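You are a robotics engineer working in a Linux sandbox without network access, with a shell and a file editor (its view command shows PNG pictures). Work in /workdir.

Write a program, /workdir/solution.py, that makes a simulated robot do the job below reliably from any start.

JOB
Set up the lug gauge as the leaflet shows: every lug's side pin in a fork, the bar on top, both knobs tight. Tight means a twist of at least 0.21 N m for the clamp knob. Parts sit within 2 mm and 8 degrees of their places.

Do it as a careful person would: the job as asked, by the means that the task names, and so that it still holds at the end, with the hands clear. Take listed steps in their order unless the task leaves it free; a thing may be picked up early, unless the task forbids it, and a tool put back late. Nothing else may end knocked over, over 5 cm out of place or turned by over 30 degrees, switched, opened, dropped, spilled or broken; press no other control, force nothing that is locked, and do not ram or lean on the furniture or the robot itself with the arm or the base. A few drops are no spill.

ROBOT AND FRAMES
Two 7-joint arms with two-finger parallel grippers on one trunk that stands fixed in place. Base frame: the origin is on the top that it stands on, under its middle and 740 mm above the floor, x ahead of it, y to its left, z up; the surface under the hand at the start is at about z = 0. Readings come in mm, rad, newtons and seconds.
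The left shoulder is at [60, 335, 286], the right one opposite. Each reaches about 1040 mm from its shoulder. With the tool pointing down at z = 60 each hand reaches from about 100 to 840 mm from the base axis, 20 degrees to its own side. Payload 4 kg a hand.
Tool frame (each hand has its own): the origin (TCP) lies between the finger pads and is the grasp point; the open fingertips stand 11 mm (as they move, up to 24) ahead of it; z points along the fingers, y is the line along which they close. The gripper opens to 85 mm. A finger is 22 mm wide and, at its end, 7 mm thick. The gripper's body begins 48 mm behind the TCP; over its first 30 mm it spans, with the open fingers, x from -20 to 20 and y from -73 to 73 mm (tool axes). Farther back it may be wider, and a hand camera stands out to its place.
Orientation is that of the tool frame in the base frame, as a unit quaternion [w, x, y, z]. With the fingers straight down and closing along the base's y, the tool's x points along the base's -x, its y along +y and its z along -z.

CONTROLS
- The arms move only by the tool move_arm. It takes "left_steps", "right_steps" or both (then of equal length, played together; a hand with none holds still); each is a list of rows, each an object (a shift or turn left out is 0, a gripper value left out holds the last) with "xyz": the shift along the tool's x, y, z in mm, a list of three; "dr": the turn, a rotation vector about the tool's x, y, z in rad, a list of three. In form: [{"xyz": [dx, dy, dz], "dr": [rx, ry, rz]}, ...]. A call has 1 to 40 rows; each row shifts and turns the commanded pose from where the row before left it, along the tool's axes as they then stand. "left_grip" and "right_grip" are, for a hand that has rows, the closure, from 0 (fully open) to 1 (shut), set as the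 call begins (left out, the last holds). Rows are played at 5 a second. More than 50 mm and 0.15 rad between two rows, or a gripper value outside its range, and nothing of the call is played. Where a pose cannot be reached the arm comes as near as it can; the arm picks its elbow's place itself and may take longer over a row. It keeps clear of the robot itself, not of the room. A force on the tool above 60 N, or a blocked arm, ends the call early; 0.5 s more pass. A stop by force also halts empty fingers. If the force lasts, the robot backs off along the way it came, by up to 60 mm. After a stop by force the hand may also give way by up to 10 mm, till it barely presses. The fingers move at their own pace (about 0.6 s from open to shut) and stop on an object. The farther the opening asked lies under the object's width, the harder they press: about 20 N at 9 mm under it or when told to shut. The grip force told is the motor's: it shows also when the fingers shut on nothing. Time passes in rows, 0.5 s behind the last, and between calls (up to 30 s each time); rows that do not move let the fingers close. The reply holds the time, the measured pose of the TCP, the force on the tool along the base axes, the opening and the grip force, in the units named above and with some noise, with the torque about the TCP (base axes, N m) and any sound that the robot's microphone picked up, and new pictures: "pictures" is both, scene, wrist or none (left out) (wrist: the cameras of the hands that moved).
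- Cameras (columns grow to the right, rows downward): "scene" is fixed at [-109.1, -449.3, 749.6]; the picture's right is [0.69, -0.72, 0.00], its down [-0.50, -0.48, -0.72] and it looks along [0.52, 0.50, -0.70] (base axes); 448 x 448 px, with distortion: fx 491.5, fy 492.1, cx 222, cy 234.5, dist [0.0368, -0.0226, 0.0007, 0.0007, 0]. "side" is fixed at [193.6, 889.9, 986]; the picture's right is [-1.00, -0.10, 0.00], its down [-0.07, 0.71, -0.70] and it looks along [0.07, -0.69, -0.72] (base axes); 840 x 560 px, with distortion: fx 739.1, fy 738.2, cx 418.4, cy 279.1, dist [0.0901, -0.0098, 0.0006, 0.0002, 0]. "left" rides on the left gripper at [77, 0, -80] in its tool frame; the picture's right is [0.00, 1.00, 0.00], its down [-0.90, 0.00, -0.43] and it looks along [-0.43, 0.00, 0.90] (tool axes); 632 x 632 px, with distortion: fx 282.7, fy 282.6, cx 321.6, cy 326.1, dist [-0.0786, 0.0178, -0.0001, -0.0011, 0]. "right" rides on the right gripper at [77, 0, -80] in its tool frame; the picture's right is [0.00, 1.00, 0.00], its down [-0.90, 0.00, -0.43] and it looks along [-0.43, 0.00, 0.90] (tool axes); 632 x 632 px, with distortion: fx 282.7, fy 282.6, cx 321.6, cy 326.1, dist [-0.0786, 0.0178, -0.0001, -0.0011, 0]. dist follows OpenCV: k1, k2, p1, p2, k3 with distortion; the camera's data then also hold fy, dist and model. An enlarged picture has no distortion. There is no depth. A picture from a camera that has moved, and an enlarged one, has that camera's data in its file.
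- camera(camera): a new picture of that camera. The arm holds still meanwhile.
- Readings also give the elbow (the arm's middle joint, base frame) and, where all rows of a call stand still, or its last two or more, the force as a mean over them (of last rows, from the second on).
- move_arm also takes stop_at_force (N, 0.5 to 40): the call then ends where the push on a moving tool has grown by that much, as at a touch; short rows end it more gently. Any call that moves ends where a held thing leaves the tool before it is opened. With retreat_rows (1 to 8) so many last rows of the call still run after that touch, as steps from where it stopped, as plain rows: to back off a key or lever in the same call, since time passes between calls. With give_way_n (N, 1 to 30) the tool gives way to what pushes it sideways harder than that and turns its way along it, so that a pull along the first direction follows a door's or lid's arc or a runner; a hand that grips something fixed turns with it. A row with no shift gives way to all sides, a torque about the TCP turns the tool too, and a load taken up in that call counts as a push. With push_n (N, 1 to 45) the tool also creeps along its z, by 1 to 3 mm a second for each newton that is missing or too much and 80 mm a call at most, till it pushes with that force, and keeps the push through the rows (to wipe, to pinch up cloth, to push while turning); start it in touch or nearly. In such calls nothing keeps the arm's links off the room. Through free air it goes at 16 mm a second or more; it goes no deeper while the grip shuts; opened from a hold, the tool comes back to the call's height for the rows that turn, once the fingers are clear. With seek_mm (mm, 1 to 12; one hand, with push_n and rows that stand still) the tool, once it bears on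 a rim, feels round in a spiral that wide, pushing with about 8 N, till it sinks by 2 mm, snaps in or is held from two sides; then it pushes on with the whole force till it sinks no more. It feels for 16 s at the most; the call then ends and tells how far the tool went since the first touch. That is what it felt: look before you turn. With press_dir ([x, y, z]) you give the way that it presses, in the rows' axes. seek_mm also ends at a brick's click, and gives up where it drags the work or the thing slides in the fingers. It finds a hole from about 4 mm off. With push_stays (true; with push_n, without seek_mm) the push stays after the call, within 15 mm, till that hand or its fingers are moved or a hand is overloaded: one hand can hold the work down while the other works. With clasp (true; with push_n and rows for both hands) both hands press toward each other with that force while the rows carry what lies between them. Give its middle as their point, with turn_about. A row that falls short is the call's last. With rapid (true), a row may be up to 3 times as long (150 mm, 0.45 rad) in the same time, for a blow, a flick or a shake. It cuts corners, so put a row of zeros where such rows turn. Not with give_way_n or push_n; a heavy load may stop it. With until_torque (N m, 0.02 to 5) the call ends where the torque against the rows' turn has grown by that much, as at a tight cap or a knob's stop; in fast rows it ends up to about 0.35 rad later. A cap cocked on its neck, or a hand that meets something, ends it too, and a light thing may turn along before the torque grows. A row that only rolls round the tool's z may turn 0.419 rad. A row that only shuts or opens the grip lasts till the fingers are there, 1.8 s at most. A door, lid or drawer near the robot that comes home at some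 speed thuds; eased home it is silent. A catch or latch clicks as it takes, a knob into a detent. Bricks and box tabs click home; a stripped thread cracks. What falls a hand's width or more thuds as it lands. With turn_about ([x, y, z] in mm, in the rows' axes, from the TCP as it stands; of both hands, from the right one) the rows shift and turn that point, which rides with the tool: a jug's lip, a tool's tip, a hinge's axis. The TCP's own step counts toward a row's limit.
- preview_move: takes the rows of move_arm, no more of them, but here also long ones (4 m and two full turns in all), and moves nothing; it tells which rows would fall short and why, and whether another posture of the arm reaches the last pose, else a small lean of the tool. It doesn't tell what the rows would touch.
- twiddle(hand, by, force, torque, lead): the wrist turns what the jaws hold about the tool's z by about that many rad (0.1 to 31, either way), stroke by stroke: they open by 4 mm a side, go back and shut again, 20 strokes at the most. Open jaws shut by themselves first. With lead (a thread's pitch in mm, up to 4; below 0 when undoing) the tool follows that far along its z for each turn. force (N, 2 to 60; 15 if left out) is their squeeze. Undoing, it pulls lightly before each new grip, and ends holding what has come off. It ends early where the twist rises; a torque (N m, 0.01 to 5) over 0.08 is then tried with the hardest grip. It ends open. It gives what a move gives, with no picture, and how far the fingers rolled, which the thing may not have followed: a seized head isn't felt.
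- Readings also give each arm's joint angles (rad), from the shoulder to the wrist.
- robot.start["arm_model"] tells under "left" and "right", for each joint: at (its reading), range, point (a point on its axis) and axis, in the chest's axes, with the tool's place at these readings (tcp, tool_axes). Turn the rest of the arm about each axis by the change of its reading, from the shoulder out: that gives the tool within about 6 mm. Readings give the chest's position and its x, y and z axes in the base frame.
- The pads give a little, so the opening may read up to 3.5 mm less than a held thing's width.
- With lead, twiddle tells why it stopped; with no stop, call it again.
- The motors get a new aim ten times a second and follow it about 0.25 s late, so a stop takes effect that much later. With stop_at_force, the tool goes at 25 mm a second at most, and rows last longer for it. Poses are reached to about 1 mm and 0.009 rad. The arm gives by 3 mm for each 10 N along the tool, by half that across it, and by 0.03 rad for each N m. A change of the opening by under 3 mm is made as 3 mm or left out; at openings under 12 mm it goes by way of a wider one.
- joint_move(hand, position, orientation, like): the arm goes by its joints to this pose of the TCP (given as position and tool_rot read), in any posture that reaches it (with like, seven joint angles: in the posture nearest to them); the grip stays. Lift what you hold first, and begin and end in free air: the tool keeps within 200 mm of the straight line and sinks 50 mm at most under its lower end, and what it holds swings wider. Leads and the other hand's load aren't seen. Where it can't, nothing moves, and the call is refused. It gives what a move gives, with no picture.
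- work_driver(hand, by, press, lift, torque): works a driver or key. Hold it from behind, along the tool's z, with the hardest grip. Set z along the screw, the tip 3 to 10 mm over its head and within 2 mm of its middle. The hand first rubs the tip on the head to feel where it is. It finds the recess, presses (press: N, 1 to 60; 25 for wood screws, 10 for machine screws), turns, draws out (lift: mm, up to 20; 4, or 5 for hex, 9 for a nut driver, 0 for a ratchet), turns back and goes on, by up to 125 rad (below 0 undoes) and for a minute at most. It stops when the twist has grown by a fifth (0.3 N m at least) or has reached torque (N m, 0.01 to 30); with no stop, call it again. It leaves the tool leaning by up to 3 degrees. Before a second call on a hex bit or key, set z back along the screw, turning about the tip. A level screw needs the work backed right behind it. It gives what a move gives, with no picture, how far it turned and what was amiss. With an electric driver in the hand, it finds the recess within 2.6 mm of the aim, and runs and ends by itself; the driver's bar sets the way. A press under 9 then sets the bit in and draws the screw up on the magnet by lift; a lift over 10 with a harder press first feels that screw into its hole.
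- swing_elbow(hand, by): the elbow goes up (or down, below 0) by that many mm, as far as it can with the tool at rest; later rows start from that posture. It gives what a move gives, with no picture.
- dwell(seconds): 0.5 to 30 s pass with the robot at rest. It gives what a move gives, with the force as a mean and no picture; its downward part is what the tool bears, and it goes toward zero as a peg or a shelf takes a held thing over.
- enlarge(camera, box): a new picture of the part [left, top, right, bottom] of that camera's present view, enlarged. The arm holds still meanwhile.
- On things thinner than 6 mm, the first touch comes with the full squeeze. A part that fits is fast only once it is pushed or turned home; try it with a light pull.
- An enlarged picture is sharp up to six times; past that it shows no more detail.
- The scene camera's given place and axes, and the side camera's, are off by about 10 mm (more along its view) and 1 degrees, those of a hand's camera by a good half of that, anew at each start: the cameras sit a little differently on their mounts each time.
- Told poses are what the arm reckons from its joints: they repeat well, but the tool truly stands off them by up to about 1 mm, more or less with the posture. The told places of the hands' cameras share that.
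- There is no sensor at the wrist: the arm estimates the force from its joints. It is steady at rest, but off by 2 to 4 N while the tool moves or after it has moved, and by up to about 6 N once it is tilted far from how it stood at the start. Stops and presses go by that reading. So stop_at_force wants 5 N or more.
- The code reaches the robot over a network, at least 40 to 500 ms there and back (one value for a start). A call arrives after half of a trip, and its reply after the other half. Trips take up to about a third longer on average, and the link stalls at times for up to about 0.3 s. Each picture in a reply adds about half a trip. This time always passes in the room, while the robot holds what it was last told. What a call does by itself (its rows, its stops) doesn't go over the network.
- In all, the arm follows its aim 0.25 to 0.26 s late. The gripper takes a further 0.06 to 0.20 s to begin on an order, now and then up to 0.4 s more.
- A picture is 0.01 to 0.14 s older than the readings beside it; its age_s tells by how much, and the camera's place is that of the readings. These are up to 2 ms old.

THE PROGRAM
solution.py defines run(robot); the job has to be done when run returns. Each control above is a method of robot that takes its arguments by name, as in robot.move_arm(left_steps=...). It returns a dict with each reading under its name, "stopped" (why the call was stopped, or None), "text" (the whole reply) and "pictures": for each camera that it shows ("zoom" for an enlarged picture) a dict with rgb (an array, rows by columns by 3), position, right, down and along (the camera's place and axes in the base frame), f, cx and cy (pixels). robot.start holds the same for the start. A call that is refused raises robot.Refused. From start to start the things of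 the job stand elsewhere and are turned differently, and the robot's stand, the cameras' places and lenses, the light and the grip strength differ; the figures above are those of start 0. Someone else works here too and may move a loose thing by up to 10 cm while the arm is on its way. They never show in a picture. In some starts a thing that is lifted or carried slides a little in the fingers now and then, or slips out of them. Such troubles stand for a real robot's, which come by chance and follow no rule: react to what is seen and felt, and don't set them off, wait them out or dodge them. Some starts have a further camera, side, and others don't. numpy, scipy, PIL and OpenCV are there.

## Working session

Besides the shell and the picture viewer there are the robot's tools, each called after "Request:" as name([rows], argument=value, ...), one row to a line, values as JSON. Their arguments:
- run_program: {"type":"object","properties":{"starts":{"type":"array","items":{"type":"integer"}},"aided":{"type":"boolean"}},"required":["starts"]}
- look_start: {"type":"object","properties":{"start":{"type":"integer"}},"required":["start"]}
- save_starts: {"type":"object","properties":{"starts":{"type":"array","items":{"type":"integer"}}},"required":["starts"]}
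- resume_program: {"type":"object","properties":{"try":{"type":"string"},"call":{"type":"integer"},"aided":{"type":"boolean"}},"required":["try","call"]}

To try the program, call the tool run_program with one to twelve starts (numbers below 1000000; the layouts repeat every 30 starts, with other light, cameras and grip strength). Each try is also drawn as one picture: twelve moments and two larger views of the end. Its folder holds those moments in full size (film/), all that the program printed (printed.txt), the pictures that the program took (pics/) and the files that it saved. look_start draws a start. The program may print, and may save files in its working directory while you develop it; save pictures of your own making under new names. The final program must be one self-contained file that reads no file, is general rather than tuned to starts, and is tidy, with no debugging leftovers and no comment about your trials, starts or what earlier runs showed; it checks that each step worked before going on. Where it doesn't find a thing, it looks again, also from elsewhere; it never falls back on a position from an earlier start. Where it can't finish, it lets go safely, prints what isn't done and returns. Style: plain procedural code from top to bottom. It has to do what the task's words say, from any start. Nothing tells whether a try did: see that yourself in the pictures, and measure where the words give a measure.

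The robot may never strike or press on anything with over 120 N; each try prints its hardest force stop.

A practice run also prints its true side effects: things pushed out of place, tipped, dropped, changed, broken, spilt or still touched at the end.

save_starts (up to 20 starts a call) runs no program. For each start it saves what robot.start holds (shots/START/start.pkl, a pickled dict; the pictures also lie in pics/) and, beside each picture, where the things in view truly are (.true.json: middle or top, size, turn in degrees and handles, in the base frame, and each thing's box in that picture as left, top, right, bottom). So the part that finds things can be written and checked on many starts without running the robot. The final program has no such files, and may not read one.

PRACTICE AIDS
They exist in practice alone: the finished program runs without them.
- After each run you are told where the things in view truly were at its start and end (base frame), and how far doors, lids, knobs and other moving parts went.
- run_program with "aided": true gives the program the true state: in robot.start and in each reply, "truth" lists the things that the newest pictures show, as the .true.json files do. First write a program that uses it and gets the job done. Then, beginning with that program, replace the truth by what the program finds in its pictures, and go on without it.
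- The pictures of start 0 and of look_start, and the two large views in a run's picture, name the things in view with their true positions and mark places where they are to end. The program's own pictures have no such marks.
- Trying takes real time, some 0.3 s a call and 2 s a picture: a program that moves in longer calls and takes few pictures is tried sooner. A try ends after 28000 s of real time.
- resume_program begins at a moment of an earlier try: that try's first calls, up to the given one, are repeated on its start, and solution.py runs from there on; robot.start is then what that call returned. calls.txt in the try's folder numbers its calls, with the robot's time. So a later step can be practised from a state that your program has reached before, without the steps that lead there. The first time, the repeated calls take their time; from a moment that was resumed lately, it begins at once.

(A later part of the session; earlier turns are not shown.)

View /workdir/pics/a.png

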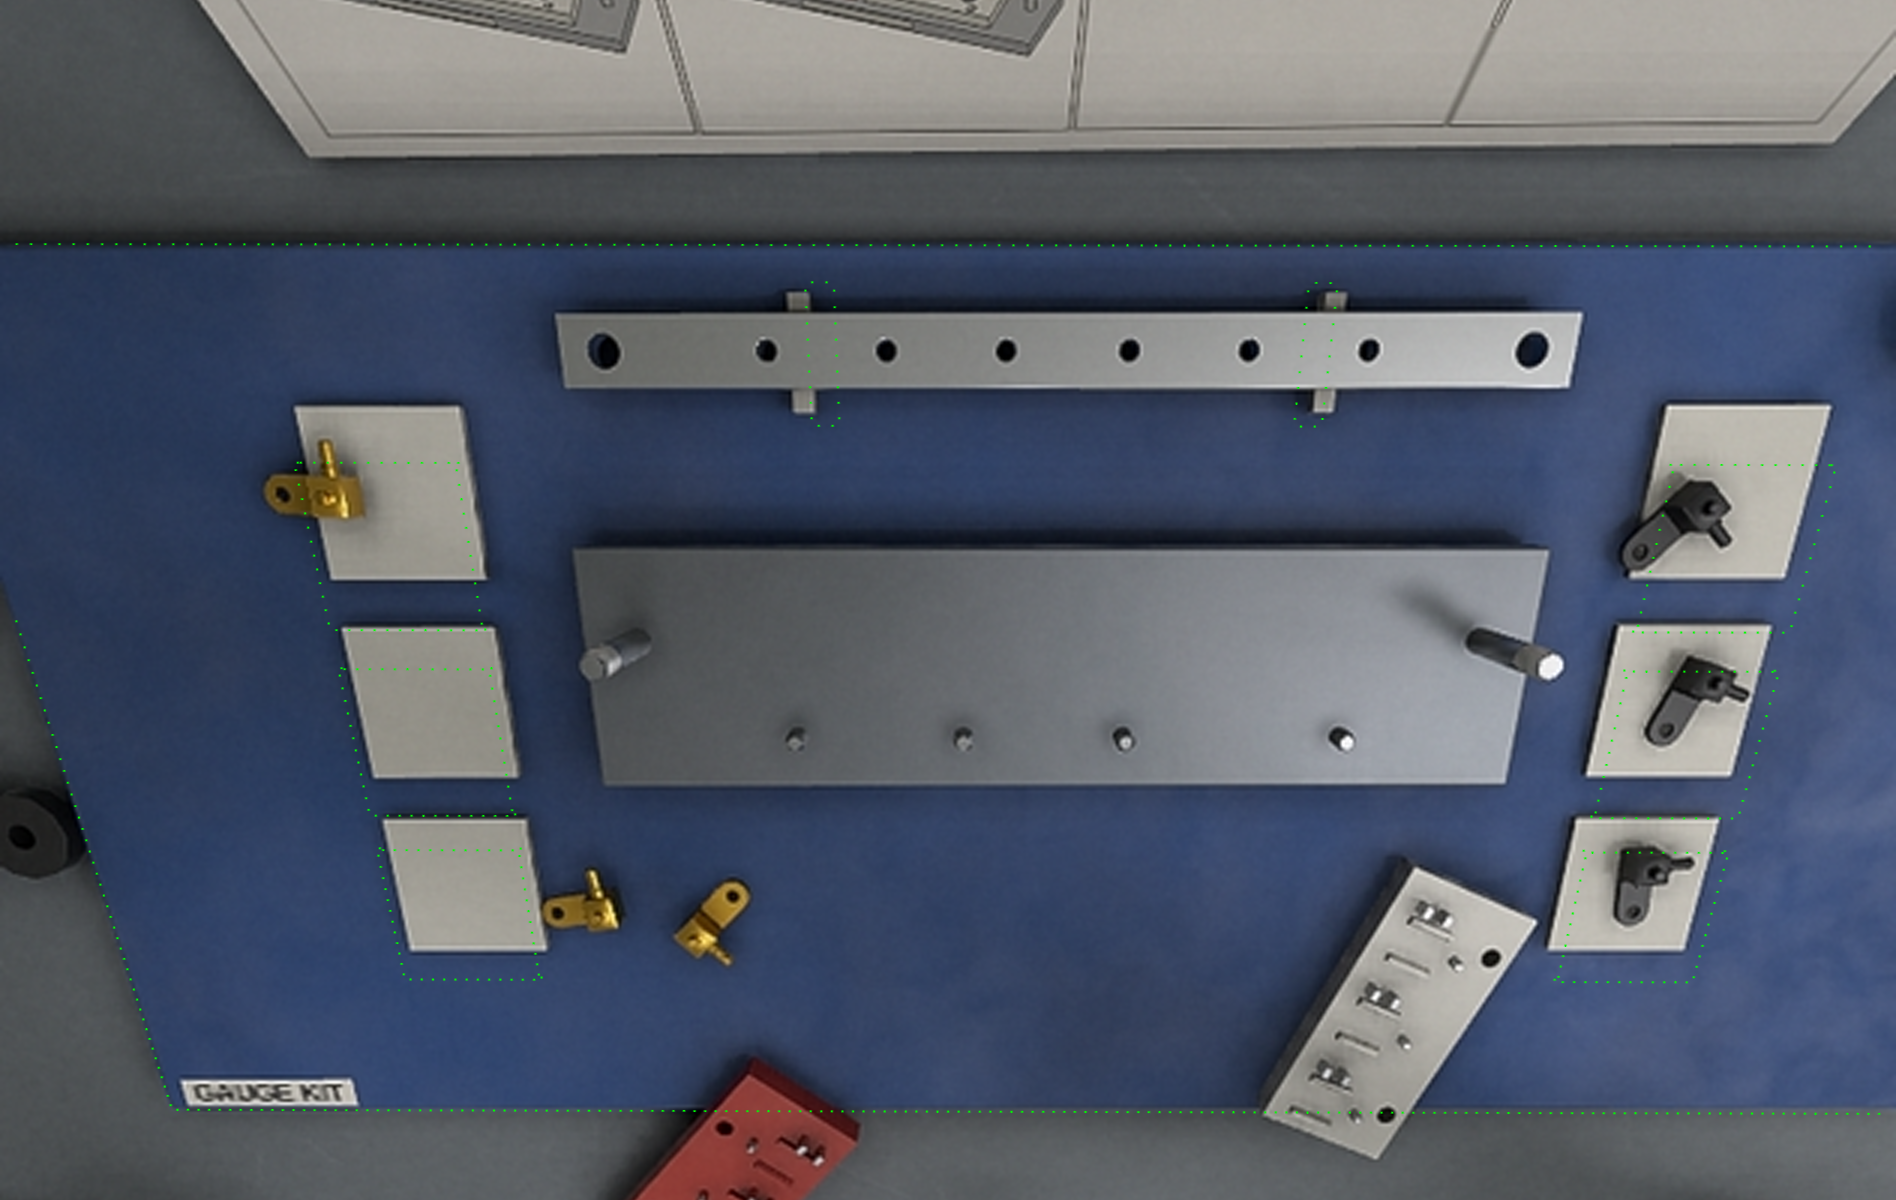

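```bash
cd /workdir && ls -la && cat vis.py
```

```text
total 184
drwxr-xr-x  8 agent agent  4096 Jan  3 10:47 .
drwxr-xr-x 22 root  root   4096 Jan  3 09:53 ..
-rw-r--r--  1 agent agent  6701 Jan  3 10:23 cad.py
-rw-r--r--  1 agent agent  2068 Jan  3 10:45 cal_all.py
-rw-r--r--  1 agent agent  3869 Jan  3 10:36 col1.py
-rw-r--r--  1 agent agent  4614 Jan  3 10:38 col2.py
drwxr-xr-x  2 agent agent  4096 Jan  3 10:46 data
-rw-r--r--  1 agent agent   599 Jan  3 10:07 ex1.py
-rw-r--r--  1 agent agent  1327 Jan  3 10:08 ex2.py
-rw-r--r--  1 agent agent  2049 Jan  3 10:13 ex3.py
-rw-r--r--  1 agent agent  1343 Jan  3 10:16 ex4.py
-rw-r--r--  1 agent agent  3039 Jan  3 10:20 f1.pkl
-rw-r--r--  1 agent agent  1038 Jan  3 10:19 f1.py
-rw-r--r--  1 agent agent   695 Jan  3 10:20 f2.py
-rw-r--r--  1 agent agent  2692 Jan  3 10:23 f3.pkl
-rw-r--r--  1 agent agent  1380 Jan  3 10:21 f3.py
-rw-r--r--  1 agent agent  2764 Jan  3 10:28 f4.pkl
-rw-r--r--  1 agent agent  1903 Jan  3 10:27 f4.py
-rw-r--r--  1 agent agent 10093 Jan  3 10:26 f5.pkl
-rw-r--r--  1 agent agent  1932 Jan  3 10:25 f5.py
-rw-r--r--  1 agent agent  1452 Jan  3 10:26 f6.py
-rw-r--r--  1 agent agent  2811 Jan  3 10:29 f7.pkl
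-rw-r--r--  1 agent agent  2620 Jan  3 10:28 f7.py
-rw-r--r--  1 agent agent  1356 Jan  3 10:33 g1.py
-rw-r--r--  1 agent agent  1141 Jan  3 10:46 h1.py
-rw-r--r--  1 agent agent  1194 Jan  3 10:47 h2.py
-rw-r--r--  1 agent agent  2777 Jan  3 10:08 lib0.py
-rw-r--r--  1 agent agent   564 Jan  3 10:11 mont.py
drwxr-xr-x  2 agent agent  4096 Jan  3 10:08 pics
drwxr-xr-x 39 agent agent  4096 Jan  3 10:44 runs
drwxr-xr-x 32 agent agent  4096 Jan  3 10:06 shots
-rw-r--r--  1 agent agent 14413 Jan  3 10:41 solution.py
drwxr-xr-x  2 agent agent  4096 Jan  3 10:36 src
drwxr-xr-x  3 agent agent  4096 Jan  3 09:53 start0
-rw-r--r--  1 agent agent   522 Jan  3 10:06 tl.py
-rw-r--r--  1 agent agent  9731 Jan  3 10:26 vis.py
import numpy as np, cv2
from scipy.spatial import ConvexHull
from scipy.spatial.transform import Rotation


def frame(R=np.eye(3), p=(0, 0, 0)):
    T = np.eye(4)
    T[:3, :3], T[:3, 3] = R, p
    return T


def turn(v):
    return Rotation.from_rotvec(v).as_matrix()


def rotvec(R):
    return Rotation.from_matrix(R[:3, :3]).as_rotvec()


def at(x=0.0, y=0.0, z=0.0, yaw=0.0):
    return frame(turn([0, 0, yaw]), (x, y, z))


def step_of(v):
    return frame(turn(v[3:6]), v[:3])


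def put(T, P):
    return np.asarray(P, float) @ T[:3, :3].T + T[:3, 3]


inv = np.linalg.inv
norm = np.linalg.norm


def box(x0, x1, y0, y1, z0, z1):
    return np.array([[x, y, z] for x in (x0, x1) for y in (y0, y1) for z in (z0, z1)], float)


def lathe(x, y, profile, sides=16):
    a = np.arange(sides) * 2 * np.pi / sides
    return np.vstack([np.c_[x + r * np.cos(a), y + r * np.sin(a), np.full(sides, z)] for r, z in profile])


def make_model(solids, holes=(), pitch=1.0):
    """Points along the edges of a union of convex solids; holes are (x, y, z, radius, side) rims."""
    planes, rows = [], []
    for k, pts in enumerate(solids):
        hull = ConvexHull(pts)
        planes.append(np.unique(hull.equations.round(5), axis=0))
        for i, near in enumerate(hull.neighbors):
            for c, j in enumerate(near):
                n1, n2 = hull.equations[i, :3], hull.equations[j, :3]
                if j > i and n1 @ n2 < 0.9999:
                    a, b = pts[np.delete(hull.simplices[i], c)]
                    n = max(1, round(norm(b - a) / pitch))
                    t = (b - a) / norm(b - a)
                    rows += [np.r_[a + (b - a) * (m + 0.5) / n, t, n1, n2, n1 @ n2 < 0.75, k] for m in range(n)]
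    for k, (x, y, z, r, side) in enumerate(holes):
        for a in np.linspace(0, 2 * np.pi, max(16, round(9 * r / pitch)), endpoint=False):
            rows.append([x + r * np.cos(a), y + r * np.sin(a), z, -np.sin(a), np.cos(a), 0, 0, 0, side, 0, 0, side, 1, -1 - k])
    E = np.array(rows)
    model = {'solids': solids, 'holes': holes, 'planes': np.vstack(planes),
             'first': np.cumsum([0] + [len(p) for p in planes[:-1]])}
    P, N1, N2 = E[:, :3], E[:, 6:9], E[:, 9:12]
    E = E[~(inside(model, P + 0.15 * N1 - 0.05 * N2) | inside(model, P + 0.15 * N2 - 0.05 * N1))]
    model.update(P=E[:, :3], T=E[:, 3:6], N1=E[:, 6:9], N2=E[:, 9:12], sharp=E[:, 12] > 0, part=E[:, 13].astype(int))
    return model


def inside(model, P, margin=0.0):
    d = P @ model['planes'][:, :3].T + model['planes'][:, 3]
    return (np.maximum.reduceat(d, model['first'], axis=1) < margin).any(axis=1)


def hidden(model, P, eye, margin=-0.08):
    """Which of the points the model hides from the eye (all in the model's frame)."""
    s = P @ model['planes'][:, :3].T + model['planes'][:, 3] - margin
    d = (eye - P) @ model['planes'][:, :3].T + 1e-9
    t = -s / d
    enter = np.maximum.reduceat(np.where(d < 0, t, 0), model['first'], axis=1)
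    leave = np.minimum.reduceat(np.where(d > 0, t, 1), model['first'], axis=1)
    return (np.maximum(enter, 0) < leave).any(axis=1)


def pixels(view, C):
    """Picture places of points given in the camera's frame."""
    return C[:, :2] / np.maximum(C[:, 2:], 1.0) * view['f'] + view['c']


def seen_edges(model, view, T, covers=()):
    """Indices of the edge points in view with the model at T in the camera's frame."""
    eye = inv(T)[:3, 3]
    ray = eye - model['P']
    ray /= norm(ray, axis=1)[:, None]
    f1, f2 = (ray * model['N1']).sum(1), (ray * model['N2']).sum(1)
    u = pixels(view, put(T, model['P']))
    ok = (f1 * f2 < 0) | (model['sharp'] & (f1 > 0) & (f2 > 0))
    ok &= (np.abs((ray * model['T']).sum(1)) < 0.95) & (u > 4).all(1) & (u < view['size'] - 5).all(1)
    i = np.flatnonzero(ok)
    i = i[~hidden(model, model['P'][i], eye)]
    for other, To, margin in covers:
        back = inv(To)
        i = i[~hidden(other, put(back @ T, model['P'][i]), back[:3, 3], margin)]
    return i


def edge_profiles(model, view, T, i, reach):
    """Strength of the picture's edges across each edge point, within reach (mm) either way."""
    C = put(T, model['P'][i])
    u = pixels(view, C)
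    t = pixels(view, put(T, model['P'][i] + 0.1 * model['T'][i])) - u
    t /= norm(t, axis=1)[:, None]
    n = np.c_[-t[:, 1], t[:, 0]]
    scale = view['f'] / C[:, 2]
    half = int(np.clip(reach * scale.max() + 3, 5, 70))
    s = np.arange(-half, half + 1, dtype=float)
    line = 0
    for along in (-2, 0, 2):
        q = (u[:, None] + along * t[:, None] + s[None, :, None] * n[:, None]).astype(np.float32)
        line = line + cv2.remap(view['img'], q[..., 0], q[..., 1], cv2.INTER_LINEAR, borderMode=cv2.BORDER_REPLICATE)
    g = norm(line[:, 2:] - line[:, :-2], axis=2) / 3
    left, mid, right = g[:, :-2], g[:, 1:-1], g[:, 2:]
    peak = (mid > left) & (mid >= right)
    place = s[2:-2] + np.where(peak, 0.5 * (left - right) / np.minimum(left - 2 * mid + right, -1e-6), 0)
    strength = np.where(peak, mid ** 2 / (mid ** 2 + view['grain'] ** 2) * (0.6 + 0.4 * mid / (mid + 25)), 0)
    return {'P': model['P'][i], 'u': u, 'n': n, 'scale': scale, 'place': place / scale[:, None], 'strength': strength}


def edge_shift(prof, view, T):
    return ((pixels(view, put(T, prof['P'])) - prof['u']) * prof['n']).sum(1) / prof['scale']


def edge_pull(prof, shift, sigma):
    """For each edge point: how far off (mm) the likely picture edge lies, and how much it counts."""
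    off = prof['place'] - shift[:, None]
    sigma = np.maximum(sigma, 0.7 / prof['scale'])[:, None]
    w = prof['strength'] * np.exp(-0.5 * (off / sigma) ** 2)
    total = w.sum(1)
    return (w * off).sum(1) / (total + 1e-9), total / (total + 0.25), w.max(1)


def make_view(pic):
    img = cv2.GaussianBlur(np.sqrt(pic['rgb'].astype(np.float32) + 4) * 16, (0, 0), 0.8)
    noise = np.median(norm(img[:, 2:] - img[:, :-2], axis=2))
    return {'img': img, 'rgb': pic['rgb'], 'f': pic['f'], 'c': np.array([pic['cx'], pic['cy']]),
            'size': np.array(img.shape[1::-1]), 'grain': max(3.0, 2.5 * noise),
            'told': frame(np.c_[pic['right'], pic['down'], pic['along']], pic['position'])}


def fit(terms, x, spread, sigmas):
    """Moves the numbers x till the models' edges lie on the pictures' edges.

    A term is (model, view, pose, covers): pose(x) is the model's place in the camera's frame.
    Each number is held near zero with its spread. Returns x and the share of edges found.
    """
    x, hold = np.array(x, float), 1 / np.array(spread, float) ** 2
    nudge = np.minimum(np.array(spread) * 1e-2, 1e-3)
    found = np.zeros(1)
    for sigma in sigmas:
        sets = []
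        for model, view, pose, covers in terms:
            T = pose(x)
            i = seen_edges(model, view, T, covers)
            if len(i) > 8:
                prof = edge_profiles(model, view, T, i, 3 * sigma + 0.5)
                J = np.array([edge_shift(prof, view, pose(x + e)) for e in np.diag(nudge)]).T / nudge
                sets.append((prof, J))
        if not sets:
            return x, 0.0
        x0 = x.copy()
        for _ in range(5):
            H, g, found = np.diag(hold), -hold * x, []
            for prof, J in sets:
                off, w, best = edge_pull(prof, J @ (x - x0), sigma)
                w = w / (8 * np.maximum(sigma, 0.7 / prof['scale']) ** 2)
                H = H + J.T @ (w[:, None] * J)
                g = g + J.T @ (w * off)
                found.append(best)
            x = x + 1.3 * np.linalg.solve(H, g)
    return x, float(np.concatenate(found).mean())


def straighten(pic):
    """The picture without lens distortion."""
    K = np.array([[pic['f'], 0, pic['cx']], [0, pic.get('fy', pic['f']), pic['cy']], [0, 0, 1]])
    flat = np.array([[pic['f'], 0, pic['cx']], [0, pic['f'], pic['cy']], [0, 0, 1]])
    return dict(pic, rgb=cv2.undistort(pic['rgb'], K, np.array(pic['dist']), None, flat))


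def edge_maps(view, spread):
    """For six directions, how near (within spread pixels) each pixel lies to an edge that way."""
    gx, gy = np.gradient(view['img'], axis=(1, 0))
    maps = []
    for a in np.arange(6) * np.pi / 6:
        across = 2 * norm(gx * np.cos(a) + gy * np.sin(a), axis=2)
        along = 2 * norm(gy * np.cos(a) - gx * np.sin(a), axis=2)
        g = np.maximum(across - along, 0).astype(np.float32) ** 2
        g = cv2.dilate(g / (g + 4 * view['grain'] ** 2), np.ones((int(spread) | 1,) * 2))
        maps.append(cv2.GaussianBlur(g, (0, 0), spread / 2))
    return np.pad(np.array(maps)[:, 1:-1, 1:-1], ((0, 0), (1, 1), (1, 1)))


def shift_scores(model, view, maps, T, shifts, covers=(), most=150):
    """How well the model's edges meet the picture's, for each of the shifts in the camera's frame."""
    i = seen_edges(model, view, T, covers)
    if len(i) < 8:
        return np.zeros(len(shifts))
    i = i[np.linspace(0, len(i) - 1, min(most, len(i))).astype(int)]
    C = put(T, model['P'][i])
    t = pixels(view, put(T, model['P'][i] + 0.1 * model['T'][i])) - pixels(view, C)
    way = np.round(np.arctan2(t[:, 0], -t[:, 1]) * 6 / np.pi).astype(int) % 6
    u = pixels(view, (C[None] + shifts[:, None]).reshape(-1, 3)).round().astype(int)
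    u = np.clip(u, 0, view['size'] - 1).reshape(len(shifts), -1, 2)
    return maps[way, u[..., 1], u[..., 0]].mean(1)


def grid(*axes):
    return np.stack(np.meshgrid(*axes, indexing='ij'), -1).reshape(-1, len(axes)).astype(float)


def peaks(points, scores, apart, count):
    """The best points that lie apart from each other."""
    out = []
    scores = scores.copy()
    for _ in range(count):
        k = scores.argmax()
        out.append(points[k])
        scores[norm(points - points[k], axis=1) < apart] = -np.inf
    return out
```

```bash
cd /workdir && cat col2.py && cat cal_all.py && cat h1.py && cat tl.py && cat mont.py
```

```text
import pickle
HANDS=('left','right')
SIDE={'left':1,'right':-1}
def upright(way):
    """Tool pointing down with its camera toward the bearing way."""
    return turn([0,0,way])@np.diag([1.,-1,-1])
def tool(c,h):
    q=c['last'][h+'_tool_rot']
    return frame(Rotation.from_quat([*q[1:],q[0]]).as_matrix(),c['last'][h+'_position'])
def bearing(v): return np.arctan2(v[1],v[0])
def wrap(a): return (a+np.pi)%(2*np.pi)-np.pi
def reach_way(h,T): return bearing(T[:2,3]-[60,335*SIDE[h]])
def path(h,A,B,twist,step=40):
    ra=wrap(bearing(A[:,0])-reach_way(h,A)); ra=twist+wrap(ra-twist)
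    rb=wrap(bearing(B[:,0])-reach_way(h,B))
    spin=rb-ra+wrap(reach_way(h,B)-reach_way(h,A))
    lean=rotvec((turn([0,0,spin])@A[:3,:3]).T@B[:3,:3])
    n=int(max(norm(B[:3,3]-A[:3,3])/step,(abs(spin)+norm(lean))/0.14))+1
    sh=np.array([60,335*SIDE[h]]); least=min(norm(A[:2,3]-sh),norm(B[:2,3]-sh),260); out=[]
    for t in np.linspace(0,1,n+1):
        p=A[:3,3]+t*(B[:3,3]-A[:3,3]); p[:2]=sh+(p[:2]-sh)*max(1,least/norm(p[:2]-sh))
        out.append(frame(turn([0,0,spin*t])@A[:3,:3]@turn(lean*t),p))
    return out
def rows_of(P):
    return [{'xyz':D[:3,3].tolist(),'dr':rotvec(D).tolist()} for D in (inv(a)@b for a,b in zip(P,P[1:]))]
def go(c,goals,**kw):
    R={h:rows_of(path(h,tool(c,h),B,-SIDE[h]*c['last'][h+'_joint angles'][6])) for h,B in goals.items()}
    n=max(map(len,R.values()))+1
    for k in range(0,n,40):
        c['last']=c['robot'].move_arm(**{h+'_steps':(r+[{}]*n)[k:min(n,k+40)] for h,r in R.items()},**kw)
    for h,B in goals.items():
      if norm((inv(B)@tool(c,h))[:3,3])>4:
        E=inv(B)@tool(c,h); print(h,B[:3,3].round(),'err',E[:3,3].round(1),rotvec(E).round(3),c['last']['stopped'],c['last'][h+'_joint angles'],c['last'][h+'_elbow'],c['last']['time_s'])
def snap(c,h,box,tag):
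    r=c['robot'].enlarge(camera=h,box=[int(b) for b in box]); p=dict(r['pictures']['zoom'])
    p['png']=cv2.imencode('.png',p.pop('rgb'))[1]; p.update(tag=tag,hand=h,tool=tool(c,h),width=c['last'][h+'_width'],truth=r.get('truth'),keys=list(r))
    c['out'].append(p)
    for t in r.get('truth') or []:
        if not any(o['name']==t['name'] and norm(np.array(o['centre'])-t['centre'])<8 for o in c['truth']): c['truth'].append(t)
def look(c,h,p,rad,tag):
    s=c['robot'].start['pictures'][h]; C=put(inv(tool(c,h)@c['mount'][h]),p); x=C[:2]/C[2]; r2=x@x
    u=x*(1+s['dist'][0]*r2+s['dist'][1]*r2*r2)*s['f']+[s['cx'],s['cy']]; w=int(np.clip(rad*s['f']/C[2],53,315)); u=np.clip(u,w,632-w).astype(int)
    snap(c,h,[u[0]-w,u[1]-w,u[0]+w,u[1]+w],tag)

def up(c,h):
    if abs(c['last'][h+'_joint angles'][2])>0.4:
        c['last']=c['robot'].swing_elbow(hand=h,by=200); print('swing',h,c['last'][h+'_joint angles'],c['last'][h+'_elbow'],c['last']['time_s'],c['last']['stopped'])
def run(robot):
    c={'robot':robot,'last':robot.start,'out':[],'truth':list(robot.start['truth'])}
    c['mount']={h:inv(tool(c,h))@make_view(robot.start['pictures'][h])['told'] for h in HANDS}
    U=lambda x,y,z,w=0:frame(upright(w),(x,y,z))
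    c['last']=robot.move_arm(left_steps=[{}]*4,right_steps=[{}]*4,left_grip=.75,right_grip=.75)
    for h in HANDS: look(c,h,put(tool(c,h),[0,0,5]),32,'fin')
    for h in HANDS: up(c,h)
    go(c,{'left':U(320,420,320),'right':U(320,0,320)},left_grip=0,right_grip=0)
    for h in HANDS: snap(c,h,[106,0,526,420],'survey')
    go(c,{'left':U(320,180,320),'right':U(320,-240,320)})
    for h in HANDS: snap(c,h,[106,0,526,420],'survey')
    T=[t for t in c['truth'] if t['name'] in('plated lug','clamp knob','nest block','gauge bar','gauge base')]
    mid=[t for t in T if t['name']=='gauge base'][0]['centre'][1]
    def who(t):
        r={h:norm(np.array(t['centre'][:2])-[60,335*SIDE[h]]) for h in HANDS}; near=min(r,key=r.get); far=max(r,key=r.get)
        return far if r[near]<250 and r[far]<690 else near
    for h in HANDS:
        o=HANDS[h=='left']
        go(c,{o:U(360,600*SIDE[o],260),h:U(360,mid+60*SIDE[h],200)})
        for t in sorted([t for t in T if who(t)==h],key=lambda t:t['centre'][1]):
            up(c,h)
            p=np.array(t['centre']); rad={'nest block':70,'gauge bar':160,'gauge base':160}.get(t['name'],30)
            way=reach_way(h,at(*p)); r=norm(p[:2]-[60,335*SIDE[h]])
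            for s in (-1,1):
                B=U(p[0],p[1],125,way)@at(np.clip(r-27,215,680)-r,60*s,0)
                if rad>100: B=U(p[0]-50,p[1],150,0)@at(0,30*s,0)
                go(c,{h:B}); look(c,h,p,rad,(t['name'],t['centre']))
        go(c,{h:U(360,mid+60*SIDE[h],200)})
    pickle.dump({'views':c['out'],'truth':c['truth'],'start':robot.start},open('data.pkl','wb'))
from vis import *
import pickle,glob,sys
from multiprocessing import Pool
def tipz(w): return 24.3-57.15+np.sqrt(57.15**2-(w/2-5.5)**2)
def pad(m):
    a=np.linspace(0,np.pi/2,5); r=4.9
    prof=[(k*(11-r+r*np.cos(t)),-r+r*np.sin(t)) for t in a for k in (-1,1)]+[(k*11,-37.5) for k in (-1,1)]
    return make_model([np.array([[x,m*y,z] for x,z in prof for y in (0,6.6)])],[],0.5)
F={1:pad(1),-1:pad(-1)}
def calib(mount,V):
    place=lambda v,s: at(0,s*v['width']/2,tipz(v['width']))
    terms=[(F[s],v,(lambda x,v=v,s=s: inv(mount@step_of(x))@place(v,s)),()) for v in V for s in (1,-1)]
    sp=[8,8,12,.012,.012,.012]
    G=grid(np.arange(-18,18.1,1),np.arange(-18,18.1,1),np.arange(-32,32.1,2))
    sc=0
    for v in V:
        maps=edge_maps(v,0.012*v['f'])
        sc=sc+sum(shift_scores(F[s],v,maps,inv(mount)@place(v,s),-G,most=60) for s in (1,-1))
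    res=[fit(terms,np.r_[g,0,0,0],sp,[.7,.4,.25]) for g in peaks(G,sc,2.5,6)]
    x=max(res,key=lambda r:r[1])[0]
    return fit(terms,x,sp,[.2,.12,.12])
def quat(q): return Rotation.from_quat([*q[1:],q[0]]).as_matrix()
def one(s):
    d=pickle.load(open(sorted(glob.glob(f'runs/0[01][019]_start{s}/data.pkl'))[-1],'rb')); st=d['start']; out={}; txt=str(s)
    for v in d['views']: v['rgb']=cv2.imdecode(v.pop('png'),1)
    for h in('left','right'):
        a=make_view(straighten(st['pictures'][h])); a['width']=st[h+'_width']
        p=[v for v in d['views'] if v['tag']=='fin' and v['hand']==h][0]; b=make_view(p); b['width']=p['width']
        told=inv(frame(quat(st[h+'_tool_rot']),st[h+'_position']))@a['told']
        x,q=calib(told,[a,b]); x1,q1=calib(told,[a]); out[h]=step_of(x)
        txt+=f' | {x[:3].round(1)} {np.degrees(x[3:]).round(2)} {q:.2f} d {(x1-x)[:3].round(1)} {np.degrees(x1-x)[3:].round(2)}'
    for v in d['views']: v['cam']=frame(np.c_[v['right'],v['down'],v['along']],v['position'])@out[v['hand']]
    pickle.dump({'views':d['views'],'truth':d['truth'],'corr':out},open(f'data/{s}.pkl','wb'))
    return txt
if __name__=='__main__':
    for t in Pool(2).imap(one,range(30)): print(t)
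from vis import *
import pickle
from mont import mont
def load(s):
    d=pickle.load(open(f'data/{s}.pkl','rb'))
    for p in d['views']: p.update(make_view(p))
    return d
if __name__=='__main__':
    ims=[]
    for s in (1,6,7,9,16,22):
        d=load(s)
        ims+=[v['rgb'][...,::-1] for v in d['views'] if v['tag']=='survey'][1:3]
    mont(ims,'pics/a.png',4,480)
    def col(v,P,r=1):
        u=pixels(v,put(inv(v['cam']),np.array([P],float)))[0].round().astype(int)
        if (u<5).any() or (u>626).any(): return None
        return v['rgb'][u[1]-r:u[1]+r+1,u[0]-r:u[0]+r+1].reshape(-1,3).mean(0).round().astype(int)
    for s in range(0,30,3):
        d=load(s); B=[t for t in d['truth'] if t['name']=='gauge kit board'][0]; T=at(*B['centre'][:2],10,np.radians(B['yaw']))
        for v in [v for v in d['views'] if v['tag']=='survey'][1:3]:
            print(s,'board',col(v,put(T,[0,60+8,0]),2),'table',col(v,put(T,[20,-170,-10]),2),'gap',col(v,put(T,[0,150,-10])),'base',col(v,put(T,[0,30,15]),2),'bar',col(v,put(T,[0,112,18])),'knob',[str(col(v,np.array(t['centre'])+[9,0,7])) for t in d['truth'] if t['name']=='clamp knob'])
import json,glob,sys
def truth(s):
    out=[]
    for f in sorted(glob.glob(f'shots/{s}/pics/*.true.json')):
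        for t in json.load(open(f))['things']:
            if not any(o['name']==t['name'] and o['centre']==t['centre'] for o in out): out.append(t)
    return sorted(out,key=lambda t:t['name'])
if __name__=='__main__':
    for s in map(int,sys.argv[1:]):
        print('---',s)
        for t in truth(s):
            print('  ',t['name'],t['centre'],t.get('size'),t.get('yaw'),t.get('tilt'),t.get('foot_top_z'))
import cv2,numpy as np,sys
def mont(files,out,cols=3,size=632):
    ims=[]
    for f in files:
        im=cv2.imread(f) if isinstance(f,str) else f
        im=cv2.resize(im,(size,size),interpolation=cv2.INTER_AREA)
        if isinstance(f,str): cv2.putText(im,f.split('/')[-1][:-4],(5,20),0,0.6,(0,255,255),1)
        ims.append(im)
    while len(ims)%cols: ims.append(ims[0]*0)
    cv2.imwrite(out,np.vstack([np.hstack(ims[i:i+cols]) for i in range(0,len(ims),cols)]))
if __name__=='__main__':
    mont(sys.argv[4:],sys.argv[1],int(sys.argv[2]),int(sys.argv[3]))
```

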